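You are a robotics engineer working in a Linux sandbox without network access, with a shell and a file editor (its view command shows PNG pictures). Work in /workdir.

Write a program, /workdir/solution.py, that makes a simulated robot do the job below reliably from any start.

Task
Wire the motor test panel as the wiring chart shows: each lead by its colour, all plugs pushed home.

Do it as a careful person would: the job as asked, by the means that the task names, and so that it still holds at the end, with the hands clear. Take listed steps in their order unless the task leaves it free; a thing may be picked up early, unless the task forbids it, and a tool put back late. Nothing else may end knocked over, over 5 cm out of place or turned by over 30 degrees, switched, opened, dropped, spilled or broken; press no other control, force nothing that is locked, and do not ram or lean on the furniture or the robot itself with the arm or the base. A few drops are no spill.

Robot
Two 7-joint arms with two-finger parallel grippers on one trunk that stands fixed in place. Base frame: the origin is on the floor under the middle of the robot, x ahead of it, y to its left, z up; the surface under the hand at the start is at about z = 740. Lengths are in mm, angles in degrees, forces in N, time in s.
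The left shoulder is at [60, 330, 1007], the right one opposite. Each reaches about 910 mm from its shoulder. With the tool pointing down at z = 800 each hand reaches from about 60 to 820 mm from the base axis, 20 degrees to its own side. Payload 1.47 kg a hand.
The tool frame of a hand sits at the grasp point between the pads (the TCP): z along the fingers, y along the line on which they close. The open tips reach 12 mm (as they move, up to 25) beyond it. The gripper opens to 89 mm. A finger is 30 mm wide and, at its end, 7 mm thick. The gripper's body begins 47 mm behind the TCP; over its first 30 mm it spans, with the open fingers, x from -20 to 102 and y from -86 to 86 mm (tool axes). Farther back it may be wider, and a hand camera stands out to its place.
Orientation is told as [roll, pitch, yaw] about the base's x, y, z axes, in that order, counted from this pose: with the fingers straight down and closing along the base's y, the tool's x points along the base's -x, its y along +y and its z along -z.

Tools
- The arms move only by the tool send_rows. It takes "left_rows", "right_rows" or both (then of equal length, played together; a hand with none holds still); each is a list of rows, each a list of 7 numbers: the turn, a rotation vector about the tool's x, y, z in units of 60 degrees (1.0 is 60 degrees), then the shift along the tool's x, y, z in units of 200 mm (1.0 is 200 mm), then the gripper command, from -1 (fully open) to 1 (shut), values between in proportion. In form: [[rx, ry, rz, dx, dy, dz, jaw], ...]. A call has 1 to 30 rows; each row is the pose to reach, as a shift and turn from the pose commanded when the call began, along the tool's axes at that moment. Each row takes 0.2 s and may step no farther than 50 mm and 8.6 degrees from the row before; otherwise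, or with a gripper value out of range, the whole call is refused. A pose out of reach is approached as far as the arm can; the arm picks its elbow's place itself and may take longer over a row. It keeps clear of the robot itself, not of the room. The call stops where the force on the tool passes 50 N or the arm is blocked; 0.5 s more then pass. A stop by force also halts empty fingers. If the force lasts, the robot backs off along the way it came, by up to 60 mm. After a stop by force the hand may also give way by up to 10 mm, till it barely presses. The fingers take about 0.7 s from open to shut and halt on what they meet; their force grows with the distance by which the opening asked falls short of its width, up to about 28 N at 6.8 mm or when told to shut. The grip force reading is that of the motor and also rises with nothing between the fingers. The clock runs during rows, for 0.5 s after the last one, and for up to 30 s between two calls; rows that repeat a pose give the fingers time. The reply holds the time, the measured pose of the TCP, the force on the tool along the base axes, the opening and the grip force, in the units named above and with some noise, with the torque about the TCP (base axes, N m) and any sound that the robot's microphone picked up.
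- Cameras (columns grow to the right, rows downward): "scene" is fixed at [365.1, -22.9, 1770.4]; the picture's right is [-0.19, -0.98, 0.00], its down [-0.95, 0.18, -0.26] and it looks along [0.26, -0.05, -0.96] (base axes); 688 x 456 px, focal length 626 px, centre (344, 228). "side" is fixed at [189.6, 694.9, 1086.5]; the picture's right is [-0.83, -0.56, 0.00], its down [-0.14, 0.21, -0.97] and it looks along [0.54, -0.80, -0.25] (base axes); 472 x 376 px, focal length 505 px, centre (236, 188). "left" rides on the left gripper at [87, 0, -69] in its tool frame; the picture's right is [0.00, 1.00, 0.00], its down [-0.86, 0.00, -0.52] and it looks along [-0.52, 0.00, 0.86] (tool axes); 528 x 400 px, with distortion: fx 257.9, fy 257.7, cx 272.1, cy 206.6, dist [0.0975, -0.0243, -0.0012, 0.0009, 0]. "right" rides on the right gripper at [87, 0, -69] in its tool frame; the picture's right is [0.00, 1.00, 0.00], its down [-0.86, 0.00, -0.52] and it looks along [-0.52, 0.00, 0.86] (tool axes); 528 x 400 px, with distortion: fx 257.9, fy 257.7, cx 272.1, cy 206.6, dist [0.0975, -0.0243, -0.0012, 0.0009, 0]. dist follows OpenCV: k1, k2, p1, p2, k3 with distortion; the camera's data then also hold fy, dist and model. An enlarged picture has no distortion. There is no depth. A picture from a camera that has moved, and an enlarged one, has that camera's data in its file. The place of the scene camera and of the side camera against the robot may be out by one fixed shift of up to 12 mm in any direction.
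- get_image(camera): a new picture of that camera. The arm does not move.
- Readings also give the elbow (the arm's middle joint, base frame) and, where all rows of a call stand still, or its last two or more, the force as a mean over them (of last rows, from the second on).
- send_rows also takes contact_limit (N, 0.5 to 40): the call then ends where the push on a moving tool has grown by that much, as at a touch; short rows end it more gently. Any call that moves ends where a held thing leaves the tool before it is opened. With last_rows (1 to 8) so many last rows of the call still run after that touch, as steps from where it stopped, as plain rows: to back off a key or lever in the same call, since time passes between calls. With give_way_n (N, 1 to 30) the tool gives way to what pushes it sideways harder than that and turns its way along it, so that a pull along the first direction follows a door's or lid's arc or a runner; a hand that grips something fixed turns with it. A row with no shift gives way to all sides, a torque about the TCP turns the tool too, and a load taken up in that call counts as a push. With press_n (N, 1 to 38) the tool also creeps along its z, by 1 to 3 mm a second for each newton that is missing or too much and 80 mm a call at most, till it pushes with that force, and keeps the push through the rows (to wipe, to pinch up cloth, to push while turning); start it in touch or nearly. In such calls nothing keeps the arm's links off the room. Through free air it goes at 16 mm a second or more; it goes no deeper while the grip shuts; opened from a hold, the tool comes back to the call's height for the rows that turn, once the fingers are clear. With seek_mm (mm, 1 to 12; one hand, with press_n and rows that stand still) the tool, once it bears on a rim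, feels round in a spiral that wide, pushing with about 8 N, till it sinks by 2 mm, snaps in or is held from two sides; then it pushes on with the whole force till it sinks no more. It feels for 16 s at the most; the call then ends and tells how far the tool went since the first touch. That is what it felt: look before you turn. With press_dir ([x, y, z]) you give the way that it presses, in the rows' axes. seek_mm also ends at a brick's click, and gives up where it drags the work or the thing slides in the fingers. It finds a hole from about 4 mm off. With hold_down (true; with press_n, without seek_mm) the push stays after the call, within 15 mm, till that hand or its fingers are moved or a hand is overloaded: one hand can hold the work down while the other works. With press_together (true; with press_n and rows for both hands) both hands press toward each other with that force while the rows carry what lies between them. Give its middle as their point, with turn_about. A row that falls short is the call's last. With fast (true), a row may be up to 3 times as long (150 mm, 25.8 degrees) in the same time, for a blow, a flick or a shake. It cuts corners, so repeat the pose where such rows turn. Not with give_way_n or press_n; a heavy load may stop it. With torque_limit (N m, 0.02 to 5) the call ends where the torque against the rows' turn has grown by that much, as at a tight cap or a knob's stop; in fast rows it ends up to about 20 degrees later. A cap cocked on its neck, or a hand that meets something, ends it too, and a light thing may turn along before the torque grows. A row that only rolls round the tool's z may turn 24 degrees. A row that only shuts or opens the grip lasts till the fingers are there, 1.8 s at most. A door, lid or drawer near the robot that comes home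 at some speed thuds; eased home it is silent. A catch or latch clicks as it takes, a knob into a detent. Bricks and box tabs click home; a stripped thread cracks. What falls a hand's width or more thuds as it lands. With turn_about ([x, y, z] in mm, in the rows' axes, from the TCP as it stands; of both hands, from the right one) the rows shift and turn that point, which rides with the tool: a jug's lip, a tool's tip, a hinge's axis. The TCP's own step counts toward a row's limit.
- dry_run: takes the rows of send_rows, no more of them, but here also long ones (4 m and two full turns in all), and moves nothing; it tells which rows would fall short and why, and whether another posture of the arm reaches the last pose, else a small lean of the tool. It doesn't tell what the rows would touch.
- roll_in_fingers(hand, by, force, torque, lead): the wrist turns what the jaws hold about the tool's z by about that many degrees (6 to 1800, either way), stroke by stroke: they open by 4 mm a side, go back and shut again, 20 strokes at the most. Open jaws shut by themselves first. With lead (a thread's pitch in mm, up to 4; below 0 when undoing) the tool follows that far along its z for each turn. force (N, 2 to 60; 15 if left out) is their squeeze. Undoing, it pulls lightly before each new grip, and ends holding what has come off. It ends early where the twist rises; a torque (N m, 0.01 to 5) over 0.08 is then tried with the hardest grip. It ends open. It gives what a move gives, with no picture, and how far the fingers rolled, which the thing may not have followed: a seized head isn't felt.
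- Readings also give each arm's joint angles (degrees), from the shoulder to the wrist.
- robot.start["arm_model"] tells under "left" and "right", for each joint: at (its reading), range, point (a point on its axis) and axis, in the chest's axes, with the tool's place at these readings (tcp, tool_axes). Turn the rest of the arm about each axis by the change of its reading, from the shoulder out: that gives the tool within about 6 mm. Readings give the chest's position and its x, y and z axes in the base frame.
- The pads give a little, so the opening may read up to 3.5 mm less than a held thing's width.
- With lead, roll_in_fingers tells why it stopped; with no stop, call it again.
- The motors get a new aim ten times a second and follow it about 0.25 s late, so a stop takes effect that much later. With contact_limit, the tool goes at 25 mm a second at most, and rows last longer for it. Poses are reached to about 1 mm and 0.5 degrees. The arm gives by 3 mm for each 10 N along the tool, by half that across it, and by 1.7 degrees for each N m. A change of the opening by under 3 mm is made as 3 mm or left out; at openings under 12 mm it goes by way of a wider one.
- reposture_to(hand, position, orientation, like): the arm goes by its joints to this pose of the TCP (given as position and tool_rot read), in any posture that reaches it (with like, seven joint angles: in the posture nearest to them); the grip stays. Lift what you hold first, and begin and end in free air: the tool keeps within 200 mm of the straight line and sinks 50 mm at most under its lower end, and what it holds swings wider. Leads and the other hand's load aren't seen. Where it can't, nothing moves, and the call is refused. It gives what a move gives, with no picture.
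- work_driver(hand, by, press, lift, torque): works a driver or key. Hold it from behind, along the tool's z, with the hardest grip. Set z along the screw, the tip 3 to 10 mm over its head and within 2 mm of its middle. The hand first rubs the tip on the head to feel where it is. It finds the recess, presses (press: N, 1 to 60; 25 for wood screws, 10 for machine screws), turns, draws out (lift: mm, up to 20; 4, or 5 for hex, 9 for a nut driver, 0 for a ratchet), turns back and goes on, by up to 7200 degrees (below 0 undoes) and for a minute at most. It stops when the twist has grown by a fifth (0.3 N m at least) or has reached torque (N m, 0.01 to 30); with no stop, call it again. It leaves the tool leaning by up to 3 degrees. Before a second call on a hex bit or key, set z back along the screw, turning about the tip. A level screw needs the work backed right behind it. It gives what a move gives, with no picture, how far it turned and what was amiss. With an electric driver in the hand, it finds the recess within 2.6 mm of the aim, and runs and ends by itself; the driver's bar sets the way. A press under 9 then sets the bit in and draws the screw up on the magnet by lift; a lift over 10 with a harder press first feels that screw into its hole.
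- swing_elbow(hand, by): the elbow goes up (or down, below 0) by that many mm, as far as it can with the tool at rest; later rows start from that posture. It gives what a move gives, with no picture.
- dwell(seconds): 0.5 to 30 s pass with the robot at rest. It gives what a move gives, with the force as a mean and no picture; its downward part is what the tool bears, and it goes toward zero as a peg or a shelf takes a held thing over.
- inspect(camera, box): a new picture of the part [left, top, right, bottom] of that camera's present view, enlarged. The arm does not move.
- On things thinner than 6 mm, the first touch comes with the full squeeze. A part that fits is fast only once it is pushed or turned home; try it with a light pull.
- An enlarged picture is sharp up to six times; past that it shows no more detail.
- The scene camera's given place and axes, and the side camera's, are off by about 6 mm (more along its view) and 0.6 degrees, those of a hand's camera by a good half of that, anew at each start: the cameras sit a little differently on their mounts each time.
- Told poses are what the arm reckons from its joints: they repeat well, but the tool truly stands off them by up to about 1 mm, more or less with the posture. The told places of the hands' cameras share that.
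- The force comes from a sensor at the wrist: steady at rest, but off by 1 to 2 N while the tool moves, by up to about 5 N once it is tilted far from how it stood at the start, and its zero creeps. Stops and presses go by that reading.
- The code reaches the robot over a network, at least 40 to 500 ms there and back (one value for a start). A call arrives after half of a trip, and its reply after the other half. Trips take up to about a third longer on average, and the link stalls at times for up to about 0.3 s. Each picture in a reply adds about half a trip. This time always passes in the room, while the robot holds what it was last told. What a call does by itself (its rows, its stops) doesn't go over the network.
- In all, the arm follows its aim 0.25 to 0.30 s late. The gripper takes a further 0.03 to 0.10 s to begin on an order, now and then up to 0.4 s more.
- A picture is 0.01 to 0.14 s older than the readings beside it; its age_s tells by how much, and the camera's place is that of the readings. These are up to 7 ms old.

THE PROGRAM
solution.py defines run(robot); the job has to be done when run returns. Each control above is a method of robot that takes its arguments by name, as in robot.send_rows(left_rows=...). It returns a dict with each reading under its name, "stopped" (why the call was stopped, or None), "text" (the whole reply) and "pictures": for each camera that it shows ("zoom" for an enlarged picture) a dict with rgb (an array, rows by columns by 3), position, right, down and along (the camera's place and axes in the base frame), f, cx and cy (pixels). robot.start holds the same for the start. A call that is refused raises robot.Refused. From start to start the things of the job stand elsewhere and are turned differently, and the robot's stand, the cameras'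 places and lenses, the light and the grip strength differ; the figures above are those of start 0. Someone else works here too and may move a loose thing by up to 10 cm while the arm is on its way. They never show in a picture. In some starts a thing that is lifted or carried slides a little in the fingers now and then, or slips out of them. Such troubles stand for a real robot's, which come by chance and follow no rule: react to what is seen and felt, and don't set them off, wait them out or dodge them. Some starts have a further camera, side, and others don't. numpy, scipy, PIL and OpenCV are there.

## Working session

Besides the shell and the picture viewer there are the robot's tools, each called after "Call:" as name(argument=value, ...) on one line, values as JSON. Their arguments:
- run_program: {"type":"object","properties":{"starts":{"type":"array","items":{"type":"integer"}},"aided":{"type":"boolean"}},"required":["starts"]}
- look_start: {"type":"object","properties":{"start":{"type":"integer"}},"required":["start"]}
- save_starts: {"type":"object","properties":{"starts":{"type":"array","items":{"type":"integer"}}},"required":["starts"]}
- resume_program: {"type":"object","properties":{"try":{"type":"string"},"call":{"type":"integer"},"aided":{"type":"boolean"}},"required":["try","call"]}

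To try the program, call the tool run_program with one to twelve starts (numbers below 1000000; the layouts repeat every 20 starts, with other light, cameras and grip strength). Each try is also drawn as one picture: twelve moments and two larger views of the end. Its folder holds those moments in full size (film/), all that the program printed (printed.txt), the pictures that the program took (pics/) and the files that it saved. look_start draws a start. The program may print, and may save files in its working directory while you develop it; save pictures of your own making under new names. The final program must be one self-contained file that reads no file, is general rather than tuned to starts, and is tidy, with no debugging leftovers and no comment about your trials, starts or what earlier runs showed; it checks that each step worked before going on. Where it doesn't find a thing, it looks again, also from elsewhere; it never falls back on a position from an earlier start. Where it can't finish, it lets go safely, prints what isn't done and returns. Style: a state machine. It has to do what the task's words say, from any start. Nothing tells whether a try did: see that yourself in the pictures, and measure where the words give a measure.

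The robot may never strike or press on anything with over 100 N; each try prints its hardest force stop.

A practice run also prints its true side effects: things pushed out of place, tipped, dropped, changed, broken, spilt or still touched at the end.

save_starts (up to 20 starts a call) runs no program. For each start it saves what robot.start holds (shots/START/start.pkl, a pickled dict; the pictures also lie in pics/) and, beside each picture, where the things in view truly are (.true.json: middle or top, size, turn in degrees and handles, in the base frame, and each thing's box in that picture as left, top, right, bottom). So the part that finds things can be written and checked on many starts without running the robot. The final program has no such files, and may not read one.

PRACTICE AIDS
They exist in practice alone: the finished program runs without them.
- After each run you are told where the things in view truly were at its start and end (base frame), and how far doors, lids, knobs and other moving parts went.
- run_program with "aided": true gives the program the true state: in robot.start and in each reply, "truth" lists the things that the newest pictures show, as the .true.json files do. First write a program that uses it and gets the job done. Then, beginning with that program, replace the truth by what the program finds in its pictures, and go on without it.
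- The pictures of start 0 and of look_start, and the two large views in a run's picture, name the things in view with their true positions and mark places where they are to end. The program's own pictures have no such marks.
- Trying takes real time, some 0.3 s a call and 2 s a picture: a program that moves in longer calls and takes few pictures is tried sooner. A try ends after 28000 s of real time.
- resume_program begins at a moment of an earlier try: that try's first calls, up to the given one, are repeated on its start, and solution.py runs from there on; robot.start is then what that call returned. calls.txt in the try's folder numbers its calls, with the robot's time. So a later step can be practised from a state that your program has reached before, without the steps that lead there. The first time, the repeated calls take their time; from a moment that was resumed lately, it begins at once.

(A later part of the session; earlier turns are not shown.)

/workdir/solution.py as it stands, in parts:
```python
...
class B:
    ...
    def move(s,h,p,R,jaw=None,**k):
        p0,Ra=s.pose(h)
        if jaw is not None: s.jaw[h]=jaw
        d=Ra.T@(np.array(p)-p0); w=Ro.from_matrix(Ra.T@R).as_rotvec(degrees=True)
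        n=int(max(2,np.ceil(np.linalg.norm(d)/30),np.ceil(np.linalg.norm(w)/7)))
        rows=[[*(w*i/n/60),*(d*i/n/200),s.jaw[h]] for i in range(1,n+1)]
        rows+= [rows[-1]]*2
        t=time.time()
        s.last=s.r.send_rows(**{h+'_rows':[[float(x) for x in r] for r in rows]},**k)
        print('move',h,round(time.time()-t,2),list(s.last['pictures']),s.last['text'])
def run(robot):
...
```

```bash
cd /workdir; ls -R runs/002_start0 | head -80; cat runs/002_start0/calls.txt; cut -c1-420 runs/002_start0/printed.txt | grep -v '^left\|chest' | head -150
```

```text
runs/002_start0:
P.pkl
calls.txt
film
film.png
pics
printed.txt
solution.py

runs/002_start0/film:
00_0s.png
01_0s.png
02_5s.png
03_5s.png
04_11s.png
05_11s.png
06_18s.png
07_18s.png
08_24s.png
09_24s.png
10_26s.png
11_26s.png

runs/002_start0/pics:
000_left.json
000_left.png
000_right.json
000_right.png
000_scene.json
000_scene.png
000_side.json
000_side.png
004_zoom.json
004_zoom.png
005_zoom.json
005_zoom.png
007_zoom.json
007_zoom.png
008_zoom.json
008_zoom.png
011_zoom.json
011_zoom.png
012_zoom.json
012_zoom.png
1 2.5 s send_rows
2 5.5 s send_rows
3 5.6 s inspect
4 5.9 s inspect
5 8.1 s send_rows
6 8.3 s inspect
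7 8.6 s inspect
8 11.2 s send_rows
9 11.4 s inspect
10 11.7 s inspect
11 13.9 s send_rows
12 16.0 s send_rows
13 17.6 s send_rows
14 19.6 s send_rows
15 21.2 s send_rows
16 23.8 s send_rows
17 25.9 s send_rows
['Refused', '__class__', '__copy__', '__deepcopy__', '__delattr__', '__dict__', '__dir__', '__doc__', '__eq__', '__firstlineno__', '__format__', '__ge__', '__getattr__', '__getattribute__', '__getstate__', '__gt__', '__hash__', '__init__', '__init_subclass__', '__le__', '__lt__', '__module__', '__ne__', '__new__', '__reduce__', '__reduce_ex__', '__repr__', '__setattr__', '__sizeof__', '__static_attributes__', '__str_
move left 1.41 [] time: 2.5
right_position: [431.6, -313.9, 1059.0]
right_tool_rot: [0.1, 0.1, 0.2]
right_ft_force: [-0.2, 0.0, 0.0]
right_mean force: [-0.04, 0.01, -0.1]
right_ft_torque: [0.02, -0.04, 0.0]
right_finger_gap: 88.8
right_finger_force: 0.0
right_joint angles: [-63.8, -37.0, 49.0, 120.9, 27.1, 85.9, 156.5]
right_elbow: [29.9, -179.1, 1261.9]
move right 2.02 [] time: 5.5
right_position: [520.0, -200.5, 849.9]
right_tool_rot: [0.1, 0.1, -0.2]
right_ft_force: [0.1, -0.2, -0.3]
right_mean force: [0.61, 0.15, -0.48]
right_ft_torque: [0.05, 0.01, -0.01]
right_finger_gap: 0.0
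right_finger_force: 22.6
right_joint angles: [-94.4, -36.9, 103.3, 121.7, 44.0, 57.6, 164.9]
right_elbow: [125.2, -149.0, 1233.9]
right joints allow a turn about the tool's z of: [20.0, -360.0]
a 0.5998098850250244 1.04 times; it has an f, cx and cy of its own {'position': array([ 434.2, -199.9,  919.1]), 'right': array([0.0041, 1.    , 0.0015]), 'down': array([ 0.8565, -0.0043,  0.5162]), 'along': array([ 0.5162, -0.0009, -0.8565]), 'f': 269.2, 'cx': 271.7, 'cy': 205.1, 'age_s': 0.112, 'rgb': (399, 528, 3)}
b 0.4038727283477783 2.70 times; it has an f, cx and cy of its own {'position': array([ 434.1, -199.9,  919.1]), 'right': array([0.004 , 1.    , 0.0014]), 'down': array([ 0.8565, -0.0042,  0.5161]), 'along': array([ 0.5161, -0.0009, -0.8565]), 'f': 695.5, 'cx': 192.1, 'cy': 533.7, 'age_s': 0.116, 'rgb': (399, 528, 3)}
move right 1.4 [] time: 8.1
right_position: [600.8, -69.7, 890.1]
right_tool_rot: [-0.4, 16.2, 0.0]
right_ft_force: [1.0, -1.0, 0.3]
right_ft_torque: [0.13, 0.11, -0.02]
right_finger_gap: 88.8
right_finger_force: 0.2
right_joint angles: [-123.7, -83.5, 74.8, 59.5, 90.3, 122.5, 175.4]
right_elbow: [262.9, -117.0, 1053.8]
right hand out of reach, approached as far as the arm can: row 6 (row 6: joint 7 at its end (1 is at the shoulder); short by 8.0 mm and 1.0 degrees)
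right joints allow a turn about the tool's z of: [0.0, -350.0]
c 0.7014367580413818 1.64 times; it has an f, cx and cy of its own {'position': array([537.1, -68.9, 980.5]), 'right': array([-0.0042,  1.    , -0.0037]), 'down': array([0.9664, 0.005 , 0.2568]), 'along': array([ 0.2568, -0.0025, -0.9665]), 'f': 421.7, 'cx': 274.8, 'cy': 248.0, 'age_s': 0.096, 'rgb': (399, 528, 3)}
d 0.35761475563049316 1.88 times; it has an f, cx and cy of its own {'position': array([ 189.6,  694.9, 1086.5]), 'right': array([-0.828 , -0.5608,  0.    ]), 'down': array([-0.1424,  0.2103, -0.9672]), 'along': array([ 0.5424, -0.8008, -0.254 ]), 'f': 948.6, 'cx': 162.7, 'cy': 165.4, 'age_s': 0.095, 'rgb': (376, 472, 3)}
move right 1.67 [] time: 11.2
right_position: [500.3, -199.6, 800.2]
right_tool_rot: [0.3, 0.1, 0.2]
right_ft_force: [0.3, 0.2, 0.1]
right_mean force: [0.14, -0.23, -0.19]
right_ft_torque: [-0.02, 0.04, 0.0]
right_finger_gap: 88.8
right_finger_force: 0.0
right_joint angles: [-90.5, -96.8, 80.8, 123.6, 90.8, 101.6, 146.4]
right_elbow: [113.9, -39.1, 981.0]
right joints allow a turn about the tool's z of: [20.0, -320.0]
e 0.473707914352417 2.91 times; it has an f, cx and cy of its own {'position': array([ 414.6, -199.9,  869.1]), 'right': array([-0.0039,  1.    ,  0.0049]), 'down': array([8.569e-01, 8.000e-04, 5.155e-01]), 'along': array([ 0.5155,  0.0062, -0.8569]), 'f': 750.0, 'cx': 255.8, 'cy': 360.2, 'age_s': 0.087, 'rgb': (399, 528, 3)}
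f 0.3654592037200928 2.89 times; it has an f, cx and cy of its own {'position': array([ 189.6,  694.9, 1086.5]), 'right': array([-0.828 , -0.5608,  0.    ]), 'down': array([-0.1424,  0.2103, -0.9672]), 'along': array([ 0.5424, -0.8008, -0.254 ]), 'f': 1459.3, 'cx': -122.6, 'cy': 109.9, 'age_s': 0.086, 'rgb': (376, 472, 3)}
move right 1.38 [] time: 13.9
right_position: [400.4, -99.3, 789.5]
right_tool_rot: [-0.2, -0.2, 0.1]
right_ft_force: [0.4, 0.3, 0.2]
right_mean force: [-0.09, 0.3, 0.15]
right_ft_torque: [-0.04, 0.05, -0.01]
right_finger_gap: 0.0
right_finger_force: 23.1
right_joint angles: [-64.5, -95.1, 83.6, 133.8, 89.1, 97.9, 161.9]
right_elbow: [-19.1, -44.0, 987.1]
right joints allow a turn about the tool's z of: [10.0, -330.0]
move right 1.41 [] time: 16.0
right_position: [399.7, -99.9, 764.2]
right_tool_rot: [-0.2, -0.1, 0.1]
right_ft_force: [0.3, -0.7, 1.1]
right_ft_torque: [0.03, 0.05, 0.0]
right_finger_gap: 0.0
right_finger_force: 23.6
right_joint angles: [-63.9, -96.4, 87.4, 134.2, 92.6, 96.2, 162.1]
right_elbow: [-21.0, -44.9, 977.1]
right joints allow a turn about the tool's z of: [10.0, -340.0]
stopped in row 2 (right hand): the force on the tool changed by as much as was asked; the commanded pose now lies on the row's line, as far along as the tool got
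move right 0.95 [] time: 17.6
right_position: [400.8, -99.8, 790.0]
right_tool_rot: [0.4, 0.2, -0.4]
right_ft_force: [0.3, 0.3, 0.2]
right_mean force: [0.28, 0.28, 0.33]
right_ft_torque: [-0.04, 0.04, 0.0]
right_finger_gap: 30.8
right_finger_force: 0.1
right_joint angles: [-64.9, -94.2, 83.7, 133.8, 89.0, 97.7, 161.9]
right_elbow: [-17.2, -43.0, 991.0]
right joints allow a turn about the tool's z of: [10.0, -330.0]
move right 1.41 [] time: 19.6
right_position: [399.8, -100.1, 764.8]
right_tool_rot: [0.2, -0.2, 0.0]
right_ft_force: [0.1, 0.1, 1.1]
right_ft_torque: [-0.01, 0.04, -0.01]
right_finger_gap: 30.8
right_finger_force: 0.1
right_joint angles: [-63.8, -95.7, 87.5, 134.5, 92.6, 95.6, 161.9]
right_elbow: [-22.0, -45.1, 980.0]
right joints allow a turn about the tool's z of: [10.0, -340.0]
stopped in row 2 (right hand): the force on the tool changed by as much as was asked; the commanded pose now lies on the row's line, as far along as the tool got
move right 0.89 [] time: 21.2
right_position: [399.9, -99.9, 789.2]
right_tool_rot: [-0.2, 0.3, 0.1]
right_ft_force: [0.2, -0.2, 0.0]
right_mean force: [0.11, -0.22, 0.18]
right_ft_torque: [0.04, 0.02, -0.01]
right_finger_gap: 88.5
right_finger_force: 0.1
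right_joint angles: [-64.7, -93.8, 84.0, 133.6, 88.3, 97.2, 161.7]
right_elbow: [-18.0, -43.0, 992.9]
right joints allow a turn about the tool's z of: [10.0, -330.0]
move right 1.48 [] time: 23.8
right_position: [400.3, -100.9, 752.0]
right_tool_rot: [0.1, -0.1, 0.0]
right_ft_force: [0.7, 0.3, 1.4]
right_ft_torque: [-0.09, 0.07, 0.01]
right_finger_gap: 88.8
right_finger_force: 0.8
right_joint angles: [-63.8, -96.2, 89.4, 134.4, 94.2, 94.7, 162.0]
right_elbow: [-21.0, -45.0, 975.9]
right joints allow a turn about the tool's z of: [10.0, -340.0]
stopped in row 2 (right hand): the force on the tool changed by as much as was asked; the commanded pose now lies on the row's line, as far along as the tool got
move right 1.31 [] time: 25.9
right_position: [400.0, -99.1, 899.9]
right_tool_rot: [-0.1, 0.2, 0.0]
right_ft_force: [0.3, 0.3, 0.2]
right_mean force: [0.14, 0.09, 0.44]
right_ft_torque: [-0.04, 0.04, -0.01]
right_finger_gap: 88.5
right_finger_force: 0.1
right_joint angles: [-68.0, -87.3, 68.9, 128.0, 74.3, 104.9, 161.4]
right_elbow: [-3.9, -40.9, 1039.9]
right joints allow a turn about the tool's z of: [10.0, -360.0]
dict_keys(['stopped', 'text', 'time', 'left_position', 'left_tool_rot', 'left_ft_force', 'left_mean force', 'left_ft_torque', 'left_finger_gap', 'left_finger_force', 'left_joint angles', 'left_elbow', 'right_position', 'right_tool_rot', 'right_ft_force', 'right_mean force', 'right_ft_torque', 'right_finger_gap', 'right_finger_force', 'right_joint angles', 'right_elbow', "right joints allow a turn about the tool's z o
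```

```bash
cd /workdir; cat > mont.py <<'E'
import sys,cv2,numpy as np,os
def mont(out,files,cols=3,scale=1.0):
    ims=[cv2.imread(f) if isinstance(f,str) else f for f in files]
    H=max(i.shape[0] for i in ims);W=max(i.shape[1] for i in ims)
    rows=(len(ims)+cols-1)//cols
    M=np.zeros((rows*H,cols*W,3),np.uint8)
    for k,i in enumerate(ims):
        r,c=divmod(k,cols); M[r*H:r*H+i.shape[0],c*W:c*W+i.shape[1]]=i
        if isinstance(files[k],str): cv2.putText(M,os.path.basename(files[k])[:-4],(c*W+5,r*H+18),0,0.55,(255,0,255),1)
    if scale!=1: M=cv2.resize(M,None,fx=scale,fy=scale,interpolation=cv2.INTER_AREA if scale<1 else cv2.INTER_CUBIC)
    cv2.imwrite(out,M)
if __name__=='__main__':
    mont('v/m.png',sys.argv[3:],int(sys.argv[1]),float(sys.argv[2]))
E
python3 mont.py 3 1 runs/002_start0/pics/*zoom.png
```

```text
(no output)
```

View /workdir/v/m.png

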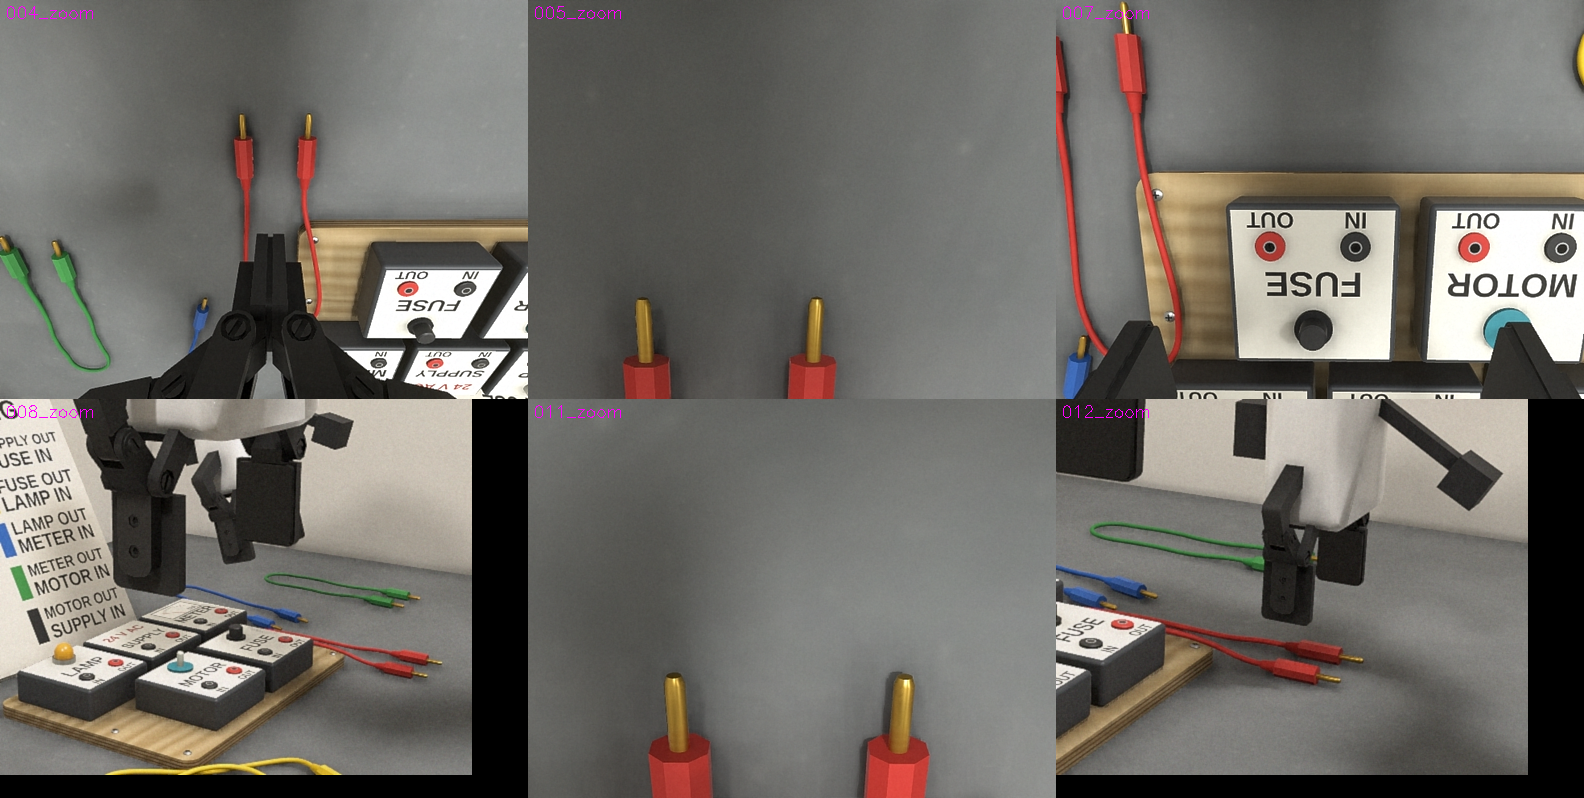

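View /workdir/runs/002_start0/film.png

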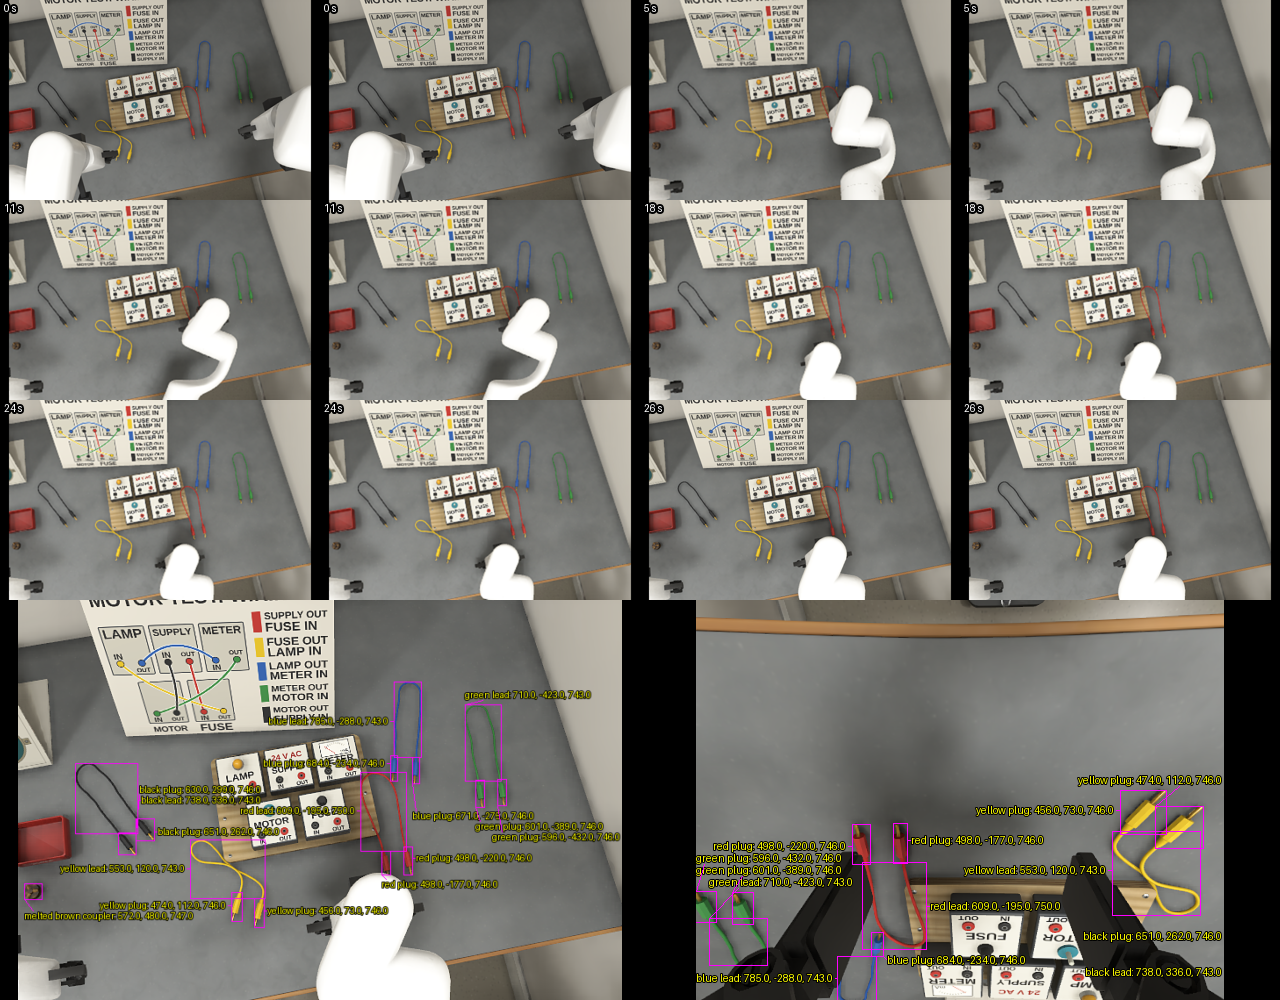

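```bash
cd /workdir; cat > lib0.py <<'E'
import numpy as np, cv2, time, pickle
from scipy.spatial.transform import Rotation as Ro
np.set_printoptions(precision=2,suppress=True,linewidth=160)
R0=np.diag([-1.,1,-1])
def rot(rpy): return Ro.from_euler('xyz',rpy,degrees=True).as_matrix()@R0
def rpy(R): return Ro.from_matrix(R@R0).as_euler('xyz',degrees=True)
def skew(a): return np.array([[0,-a[2],a[1]],[a[2],0,-a[0]],[-a[1],a[0],0]])
class Arm:
    def __init__(s,start,h):
        m=start['arm_model'][h]; C=np.array(start['chest axes']).T; c=np.array(start['chest position'])
        s.at=np.radians(m['at']); s.lo,s.hi=np.radians(m['range']).T
        s.pt=np.array(m['point'])@C.T+c; s.ax=np.array(m['axis'])@C.T; s.ax/=np.linalg.norm(s.ax,axis=1)[:,None]
        s.tcp=C@m['tcp']+c; s.R=Ro.from_matrix(C@np.array(m['tool_axes']).T).as_matrix()
        s.K=np.array([skew(a) for a in s.ax]); s.K2=s.K@s.K
    def fk(s,q):
        q=np.atleast_2d(q); n=len(q); d=q-s.at
        R=np.tile(np.eye(3),(n,1,1)); t=np.zeros((n,3)); P=np.empty((n,7,3)); A=np.empty((n,7,3))
        for j in range(7):
            P[:,j]=R@s.pt[j]+t; A[:,j]=R@s.ax[j]
            R=R@(np.eye(3)+np.sin(d[:,j])[:,None,None]*s.K[j]+(1-np.cos(d[:,j]))[:,None,None]*s.K2[j])
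            t=P[:,j]-R@s.pt[j]
        return R@s.tcp+t,R@s.R,P,A
    def ik(s,p,R,q,it=60,mar=8):
        q=np.array(np.atleast_2d(q),float); lo=s.lo+np.radians(mar); hi=s.hi-np.radians(mar)
        for _ in range(it):
            tp,tR,P,A=s.fk(q)
            e=np.hstack([(p-tp)/300,Ro.from_matrix(R@tR.transpose(0,2,1)).as_rotvec()])
            J=np.concatenate([np.cross(A,tp[:,None]-P)/300,A],2).transpose(0,2,1)
            dq=(J.transpose(0,2,1)@np.linalg.solve(J@J.transpose(0,2,1)+1e-3*np.eye(6),e[...,None]))[...,0]
            dq*=np.minimum(1,0.4/(np.abs(dq).max(1)+1e-9))[:,None]
            q=np.clip(q+dq,lo,hi)
        return q,np.linalg.norm(e,axis=1)
class B:
    def __init__(s,robot):
        s.r=robot; s.last=robot.start; s.jaw={'left':-1,'right':-1}; s.P={}
        s.arm={h:Arm(robot.start,h) for h in s.jaw}; s.rng=np.random.default_rng(0)
    def pose(s,h): return np.array(s.last[h+'_position']),rot(s.last[h+'_tool_rot'])
    def q(s,h): return np.radians(s.last[h+'_joint angles'])
    def rep(s,tag,h):
        l=s.last; extra=[x for x in l['text'].split('\n') if not x.startswith(('left_','right_','time','chest','left joints','right joints'))]
        print(tag,l['time'],h,l[h+'_position'],l[h+'_tool_rot'],'F',l.get(h+'_mean force',l[h+'_ft_force']),'T',l[h+'_ft_torque'],'gap',l[h+'_finger_gap'],l[h+'_finger_force'],'q',np.round(l[h+'_joint angles']).astype(int),extra)
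    def move(s,h,p,R,jaw=None,step=30,rest=2,**k):
        p0,Ra=s.pose(h)
        if jaw is not None: s.jaw[h]=jaw
        d=Ra.T@(np.array(p)-p0); w=Ro.from_matrix(Ra.T@R).as_rotvec(degrees=True)
        n=int(max(1,np.ceil(np.linalg.norm(d)/step),np.ceil(np.linalg.norm(w)/7)))
        rows=[[*(w*i/n/60),*(d*i/n/200),s.jaw[h]] for i in range(1,n+1)]
        rows+= [rows[-1]]*rest
        s.last=s.r.send_rows(**{h+'_rows':[[float(x) for x in r] for r in rows]},**k); s.rep('move',h)
    def grip(s,h,jaw):
        s.jaw[h]=jaw
        s.last=s.r.send_rows(**{h+'_rows':[[0,0,0,0,0,0,jaw]]*3}); s.rep('grip',h)
    def best(s,h,p,R,w=1.0):
        a=s.arm[h]; q0=s.q(h)
        seeds=np.vstack([q0+s.rng.normal(0,.5,(60,7)),s.rng.uniform(a.lo,a.hi,(140,7))])
        q,e=a.ik(np.array(p,float),R,seeds); P=a.fk(q)[2]; sg=1 if h=='left' else -1
        c=w*np.linalg.norm(q-q0,axis=1)+np.maximum(0,1150-P[:,3,2])/50+np.maximum(0,220-sg*P[:,3,1])/50+1e3*(e>2e-3)
        return q[c.argmin()],c.min()
    def go(s,h,p,R,q=None):
        if q is None:
            q,c=s.best(h,p,R)
            if c>500: print('no ik',p,rpy(R)); return
        try: s.last=s.r.reposture_to(hand=h,position=[float(x) for x in p],orientation=[float(x) for x in rpy(R)],like=[float(x) for x in np.degrees(q)])
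        except s.r.Refused as e: print('refused',e); return
        print('   want',np.round(np.degrees(q)).astype(int)); s.rep('go',h)
    def z(s,name,cam,box=None):
        r=s.r.inspect(camera=cam,box=[int(v) for v in box]) if box is not None else s.r.get_image(camera=cam)
        pic=dict(r['pictures']['zoom' if box is not None else cam]); pic['read']={k:v for k,v in s.last.items() if k not in('pictures','truth')}; pic['truth']=r.get('truth'); pic['cam']=cam
        s.P[name]=pic; cv2.imwrite('z_'+name+'.png',pic['rgb'][:,:,::-1]); pickle.dump(s.P,open('P.pkl','wb')); return pic
    def zat(s,name,cam,pt,half):
        if cam in s.jaw:
            p,R=s.pose(cam); v=R.T@(np.array(pt)-p)-[87,0,-69]; c=np.array([v[1],v@[-.86,0,-.52],v@[-.52,0,.86]]); u=c[:2]/c[2]*258+[272,206]; W,H=528,400
        else:
            k=s.r.start['pictures'][cam]; v=np.array(pt)-k['position']; u=np.array([v@k['right'],v@k['down']])/(v@k['along'])*k['f']+[k['cx'],k['cy']]; H,W=k['rgb'].shape[:2]
        hh=half*H/W; u=np.clip(u,[half,hh],[W-half,H-hh])
        return s.z(name,cam,[u[0]-half,u[1]-hh,u[0]+half,u[1]+hh])
def toolR(heading,tilt):
    "camera side towards heading (deg); tilt>0: fingers swing towards the camera side"
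    h=np.array([np.cos(np.radians(heading)),np.sin(np.radians(heading)),0]); t=np.radians(tilt); u=np.array([0,0,1.])
    z=h*np.sin(t)-u*np.cos(t); x=h*np.cos(t)+u*np.sin(t)
    return np.column_stack([x,np.cross(z,x),z])
E
cat > e1.py <<'E'
def run(robot):
    b=B(robot)
    b.go('right',[400,-400,1000],toolR(200,0))
    # hand shape, seen by the side camera
    for i,(hd,jaw) in enumerate([(34,0.73),(124,0.73),(124,-1),(124,0.3)]):
        b.go('left',[480,270,830],toolR(hd,0)); b.grip('left',jaw)
        b.z(f'h{i}','side'); b.zat(f'hz{i}','side',[480,270,880],120)
    b.grip('left',-1)
    b.go('left',[350,400,1000],toolR(150,0))
    k=0
    for hd,t,h in [(120,-31,200),(-120,-31,200),(-60,-31,170),(60,-31,170),(-90,10,200),(-150,0,150)]:
        R=toolR(hd,t); al=R@[-.52,0,.86]; c=np.array([620,-50,780])-al*(h+60); p=c-R@[87,0,-69]
        b.go('right',p,R); b.z(f'p{k}','right'); b.z(f'pz{k}','right',[100,60,440,320]); k+=1
E
cat lib0.py e1.py > solution.py
```

```text
(no output)
```

Call:
run_program(starts=[0])

```text
start 0: the program ran to its end; ended at 44 s after 36 calls; force stops 0; side effects: none; picture: runs/003_start0/film.png
truly, at the start (base frame, mm): red lead middle [609.0, -195.0, 750.0]; red plug middle [498.0, -177.0, 746.0], turned -90.0 degrees; red plug middle [498.0, -220.0, 746.0], turned -90.0 degrees; yellow lead middle [553.0, 120.0, 743.0]; yellow plug middle [474.0, 112.0, 746.0], turned -114.0 degrees; yellow plug middle [456.0, 73.0, 746.0], turned -114.0 degrees; blue lead middle [785.0, -288.0, 743.0]; blue plug middle [684.0, -234.0, 746.0], turned -107.0 degrees; blue plug middle [671.0, -275.0, 746.0], turned -107.0 degrees; green lead middle [710.0, -423.0, 743.0]; green plug middle [601.0, -389.0,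 746.0], turned -96.0 degrees; green plug middle [596.0, -432.0, 746.0], turned -96.0 degrees; black lead middle [738.0, 336.0, 743.0]; black plug middle [630.0, 299.0, 746.0], turned -60.0 degrees; black plug middle [651.0, 262.0, 746.0], turned -60.0 degrees
truly, at the end (base frame, mm): red lead middle [609.0, -195.0, 750.0]; red plug middle [498.0, -177.0, 746.0], turned -90.0 degrees; red plug middle [498.0, -220.0, 746.0], turned -90.0 degrees; yellow lead middle [553.0, 120.0, 743.0]; yellow plug middle [474.0, 112.0, 746.0], turned -114.0 degrees; yellow plug middle [456.0, 73.0, 746.0], turned -114.0 degrees; blue lead middle [785.0, -288.0, 743.0]; blue plug middle [684.0, -234.0, 746.0], turned -107.0 degrees; blue plug middle [671.0, -275.0, 746.0], turned -107.0 degrees; green lead middle [710.0, -423.0, 743.0]; green plug middle [601.0, -389.0, 746.0], turned -96.0 degrees; green plug middle [596.0, -432.0, 746.0], turned -96.0 degrees; black lead middle [738.0, 336.0, 743.0]; black plug middle [630.0, 299.0, 746.0], turned -60.0 degrees; black plug middle [651.0, 262.0, 746.0], turned -60.0 degrees; wiring chart middle [915.0, 59.0, 873.0], turned -98.0 degrees
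.3] T [0.06, 0.07, 0.0] gap 88.8 0.0 q [ 37   5 -29 137   4  39  39] []
grip 8.1 left [480.1, 270.3, 830.3] [-0.1, -0.2, -146.2] F [0.29, -0.34, 0.21] T [0.03, 0.05, 0.0] gap 11.5 0.1 q [ 37   5 -29 137   4  39  39] []
   want [ 44   5 -36 137   5  39 129]
go 11.4 left [480.0, 270.2, 829.6] [-0.2, -0.1, -56.2] F [0.1, 0.0, 0.2] T [-0.01, 0.01, 0.0] gap 11.5 0.0 q [ 40   5 -32 137   4  39 128] []
grip 12.7 left [480.0, 270.2, 829.6] [-0.2, -0.1, -56.3] F [0.17, 0.02, 0.14] T [-0.01, 0.02, 0.0] gap 11.5 0.1 q [ 40   5 -32 137   4  39 128] []
   want [ 40   5 -32 137   4  39 129]
go 14.4 left [480.0, 270.2, 829.6] [-0.2, -0.1, -56.3] F [0.2, 0.0, 0.2] T [0.0, 0.02, 0.0] gap 11.5 0.0 q [ 40   5 -32 137   4  39 128] []
grip 16.3 left [480.0, 270.2, 829.6] [-0.2, -0.1, -56.0] F [0.08, -0.04, 0.3] T [0.04, 0.04, 0.0] gap 88.8 0.1 q [ 40   5 -32 137   4  39 129] []
   want [ 41   5 -32 137   4  39 129]
go 17.9 left [480.0, 270.1, 829.6] [-0.2, -0.1, -56.0] F [-0.1, 0.0, 0.3] T [-0.01, -0.01, 0.0] gap 88.8 0.1 q [ 40   5 -32 137   4  39 129] []
grip 19.7 left [480.0, 270.2, 829.6] [-0.2, -0.1, -56.0] F [0.09, -0.03, 0.31] T [0.0, -0.01, -0.01] gap 30.8 0.1 q [ 40   5 -32 137   4  39 129] []
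grip 22.0 left [480.0, 270.1, 829.6] [-0.2, -0.1, -56.0] F [0.11, -0.01, 0.3] T [-0.02, 0.01, 0.0] gap 88.8 0.0 q [ 40   5 -32 137   4  39 129] []
   want [ 12 -38 -20 143 -13  74 149]
go 24.0 left [349.6, 400.6, 1000.1] [0.1, 0.0, -30.1] F [0.4, -0.1, 0.1] T [0.01, 0.06, 0.0] gap 88.8 0.1 q [ 13 -39 -21 143 -14  74 150] []
   want [ 23  52  45  67 -60  93 -52]
go 28.6 right [559.6, 55.0, 887.0] [-0.1, -31.2, -60.0] F [0.8, 0.0, -0.6] T [-0.05, 0.07, -0.03] gap 88.8 0.0 q [ 25  51  41  67 -58  92 -52] []
   want [   2   28    3   98 -143  -42  -81]
go 32.8 right [560.0, -154.6, 888.1] [0.0, -31.0, 60.0] F [-1.5, 1.5, -0.4] T [-0.13, -0.21, -0.22] gap 88.8 0.1 q [   2   28    3   97 -143  -42  -81] []
   want [-9 52 30 64  6 78 71]
go 38.0 right [666.6, -131.7, 874.0] [-0.1, -30.9, 120.2] F [-0.4, 0.1, -0.3] T [0.03, -0.07, -0.05] gap 88.8 0.0 q [-10  53  32  64   5  78  71] []
no ik [667.14  31.65 873.61] [   0.  -31. -120.]
   want [ 16  36  18  72 -19  79 126]
go 41.3 right [620.2, -71.2, 940.3] [0.2, 10.0, 89.7] F [0.7, 0.0, 0.0] T [0.0, 0.09, -0.01] gap 88.8 0.0 q [ 19  36  14  72 -17  79 125] []
   want [ 47  32 -26  89  15  63 167]
go 43.7 right [600.8, -60.5, 891.2] [-0.1, -0.1, 29.8] F [0.1, 0.2, 0.0] T [-0.03, 0.01, 0.01] gap 88.8 0.0 q [ 47  32 -26  89  15  62 168] []
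```

```bash
cd /workdir; R=runs/003_start0; python3 mont.py 4 0.9 $R/z_h[0-3].png $R/z_hz*.png; cp v/m.png v/m2.png;  python3 mont.py 3 1 $R/z_pz*.png
```

```text
(no output)
```

View /workdir/v/m2.png

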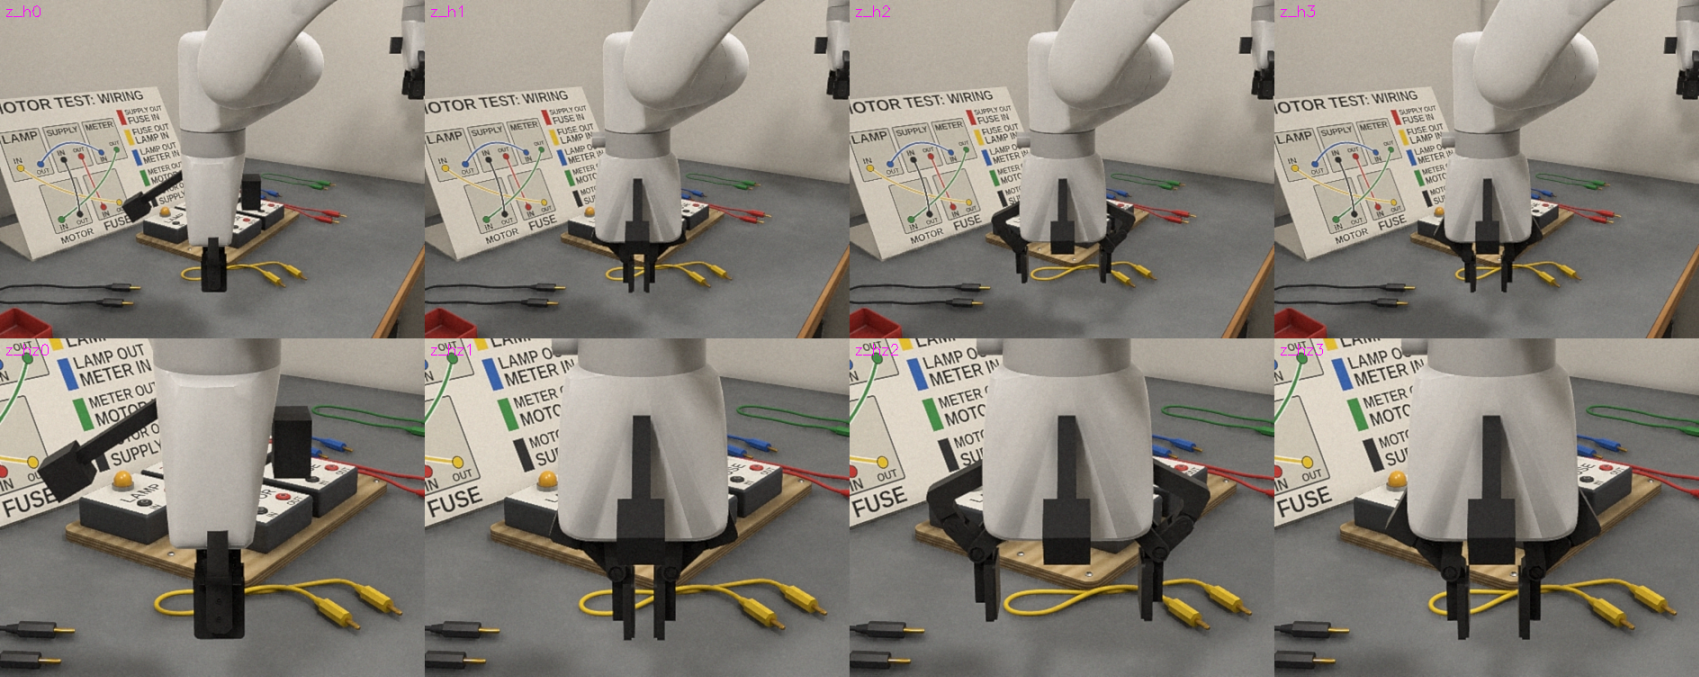

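View /workdir/v/m.png

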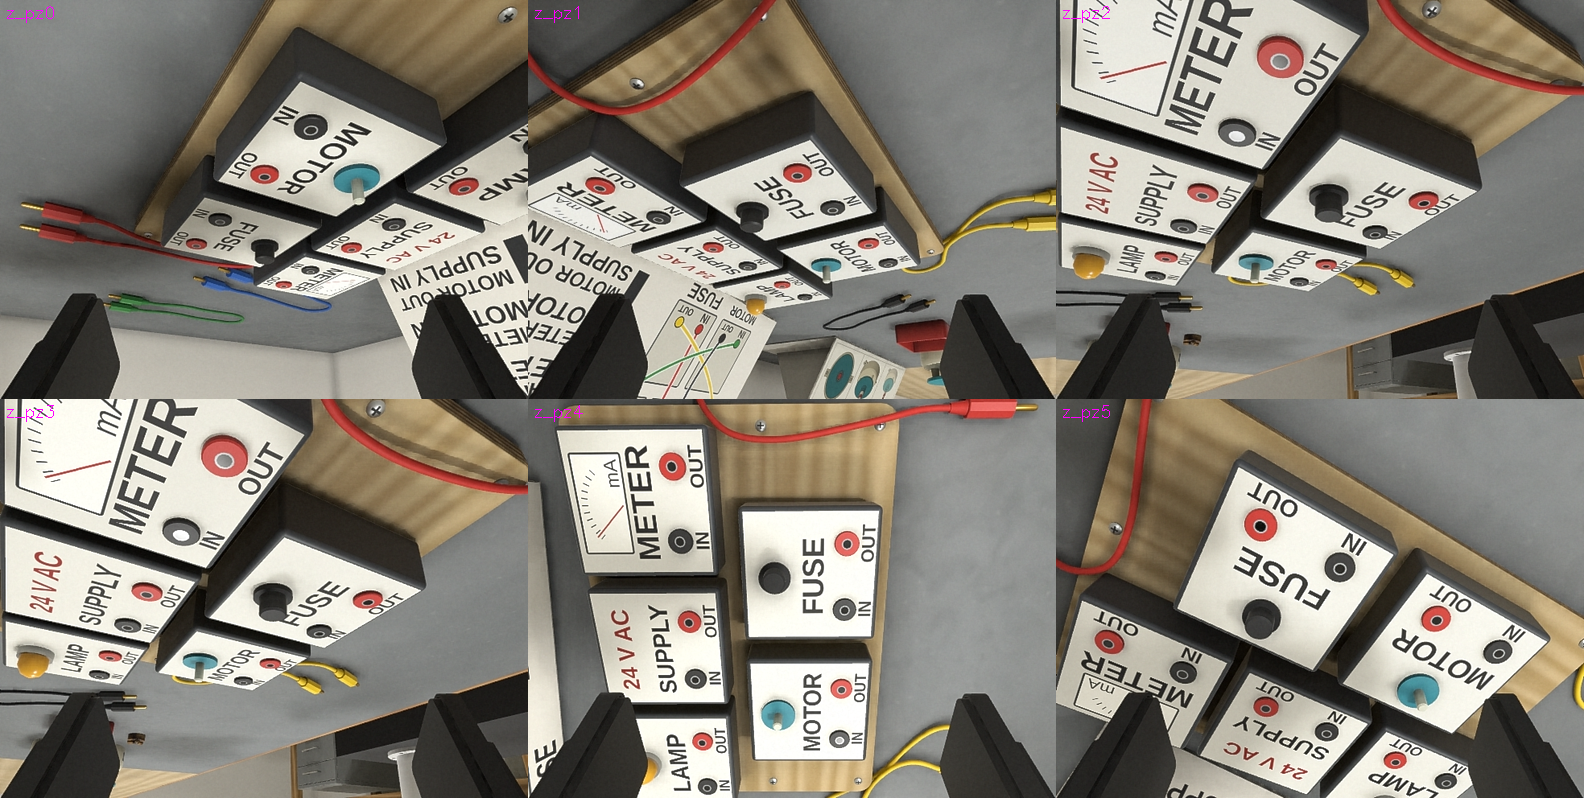

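```bash
cd /workdir; cat > t1.py <<'E'
import pickle,numpy as np,cv2
from mont import mont
np.set_printoptions(precision=2,suppress=True,linewidth=160)
P=pickle.load(open('runs/003_start0/P.pkl','rb'))
def ray(k,u):
    d=k['along']+k['right']*(u[0]-k['cx'])/k['f']+k['down']*(u[1]-k['cy'])/k['f']; return d/np.linalg.norm(d)
def proj(k,X):
    v=X-k['position']; return np.stack([v@k['right']/(v@k['along'])*k['f']+k['cx'],v@k['down']/(v@k['along'])*k['f']+k['cy']],-1)
def tri(obs):
    A=np.zeros((3,3));b=np.zeros(3)
    for n,u in obs:
        d=ray(P[n],u);M=np.eye(3)-np.outer(d,d);A+=M;b+=M@P[n]['position']
    X=np.linalg.solve(A,b); return X,[np.round(proj(P[n],X)-u,1).tolist() for n,u in obs]
O={'fuse_out':[('pz0',(196,244)),('pz1',(796-528,173)),('pz2',(1425-1056,201)),('pz4',(846-528,543-399)),('pz5',(1261-1056,526-399))],
'fuse_in':[('pz0',(220,219)),('pz1',(832-528,208)),('pz2',(1376-1056,233)),('pz4',(844-528,609-399)),('pz5',(1339-1056,568-399))],
'motor_out':[('pz0',(264,174)),('pz1',(868-528,243)),('pz2',(1326-1056,264)),('pz4',(841-528,688-399)),('pz5',(1436-1056,619-399))],
'motor_in':[('pz0',(311,129)),('pz1',(887-528,263)),('pz2',(1299-1056,282)),('pz4',(839-528,739-399)),('pz5',(1498-1056,652-399))],
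'meter_out':[('pz0',(283,285)),('pz1',(600-528,185)),('pz2',(1280-1056,60)),('pz4',(672-528,466-399)),('pz5',(1108-1056,643-399))],
'lamp_out':[('pz0',(464,187)),('pz1',(782-528,285)),('pz2',(1166-1056,257)),('pz4',(703-528,742-399)),('pz5',(1395-1056,760-399))],
'fusecap':[('pz0',(264,256)),('pz1',(749-528,222)),('pz2',(1326-1056,207)),('pz4',(773-528,578-399)),('pz5',(1258-1056,624-399))],
'shaft':[('pz0',(359,201)),('pz1',(825-528,283)),('pz2',(1255-1056,280)),('pz4',(777-528,722-399)),('pz5',(1420-1056,706-399))],
'screw':[('pz1',(637-528,84)),('pz4',(760-528,426-399)),('pz5',(1116-1056,528-399))]}
for n,o in O.items(): print(n,*tri(o))
def ortho(k,z,x0,x1,y0,y1,s):
    xs=np.arange(x1,x0,-s);ys=np.arange(y1,y0,-s)
    X=np.stack(np.broadcast_arrays(xs[:,None],ys[None],z),-1).astype(float)
    u=proj(k,X).astype(np.float32); return cv2.remap(k['rgb'],u[...,0],u[...,1],cv2.INTER_LINEAR)[:,:,::-1]
mont('v/m.png',[ortho(P[n],779,530,760,-210,130,0.4) for n in['pz4','pz5']],2)
# hand outline on the plane through the tool axis
for n,axis in[('hz0',0),('hz1',1)]:
    k=P[n]
E
python3 t1.py; cat > t2.py <<'E'
exec(open('t1.py').read().split('O={')[0]); exec(open('lib0.py').read())
ims=[]
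for n,ax in[('h0',0),('hz0',0),('hz1',1),('hz2',1)]:
    k=P[n]; p=np.array(k['read']['left_position']); R=rot(k['read']['left_tool_rot'])
    s=0.8 if n=='h0' else .4
    a=np.arange(-130,130,.4)*s/.4; z=np.arange(-200,50,.4)*s/.4
    X=p+a[None,:,None]*R[:,ax]+z[:,None,None]*R[:,2]; u=proj(k,X).astype(np.float32)
    im=cv2.remap(k['rgb'],u[...,0],u[...,1],cv2.INTER_LINEAR)[:,:,::-1]; im=(255*(im/255.)**.6).astype(np.uint8).copy()
    g=int(20*s/.4)
    for v in range(-400,400,g):
        c=int((v-a[0])/s); cv2.line(im,(c,0),(c,999),(0,255,0) if v else (0,0,255),1); cv2.putText(im,str(v),(c,12),0,.4,(255,0,0))
        c=int((v-z[0])/s); cv2.line(im,(0,c),(999,c),(0,255,0) if v else (0,0,255),1); cv2.putText(im,str(v),(0,c),0,.4,(255,0,0))
    ims.append(im)
mont('v/m2.png',ims,2)
E
python3 t2.py
```

```text
fuse_out [ 589.85 -100.    782.44] [[-1.6, 0.6], [1.3, -0.3], [-2.4, -0.6], [-1.1, 0.8], [-1.7, -0.9]]
fuse_in [589.49 -58.48 782.34] [[-2.1, 1.1], [0.7, -0.4], [-2.0, -0.7], [-1.2, 0.7], [-0.1, -0.8]]
motor_out [589.1   -1.23 782.16] [[-1.8, -0.1], [0.3, -0.1], [-0.9, 0.2], [-0.8, 0.8], [-0.8, -0.8]]
motor_in [589.07  39.99 782.77] [[-2.6, -1.0], [0.7, 0.2], [-1.0, 0.5], [-0.8, 0.3], [-1.3, -0.2]]
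meter_out [ 688.42 -142.54  782.05] [[-1.1, -0.2], [0.0, 0.5], [0.4, -2.0], [-1.0, 1.8], [-0.4, 0.1]]
lamp_out [687.17  42.83 782.25] [[-2.6, -1.4], [0.0, -0.2], [-0.7, 0.7], [-0.9, 0.8], [0.0, 0.3]]
fusecap [633.87 -79.77 789.14] [[-0.9, -0.1], [0.7, -1.2], [1.3, 0.1], [-1.9, 2.1], [-1.5, 0.6]]
shaft [632.76  18.18 795.91] [[-3.5, 0.9], [0.2, -2.4], [-1.2, 0.3], [-1.0, 3.0], [-0.5, 0.4]]
screw [ 640.5  -165.22  752.1 ] [[1.2, -0.9], [-0.2, 1.2], [-2.1, 0.2]]
```

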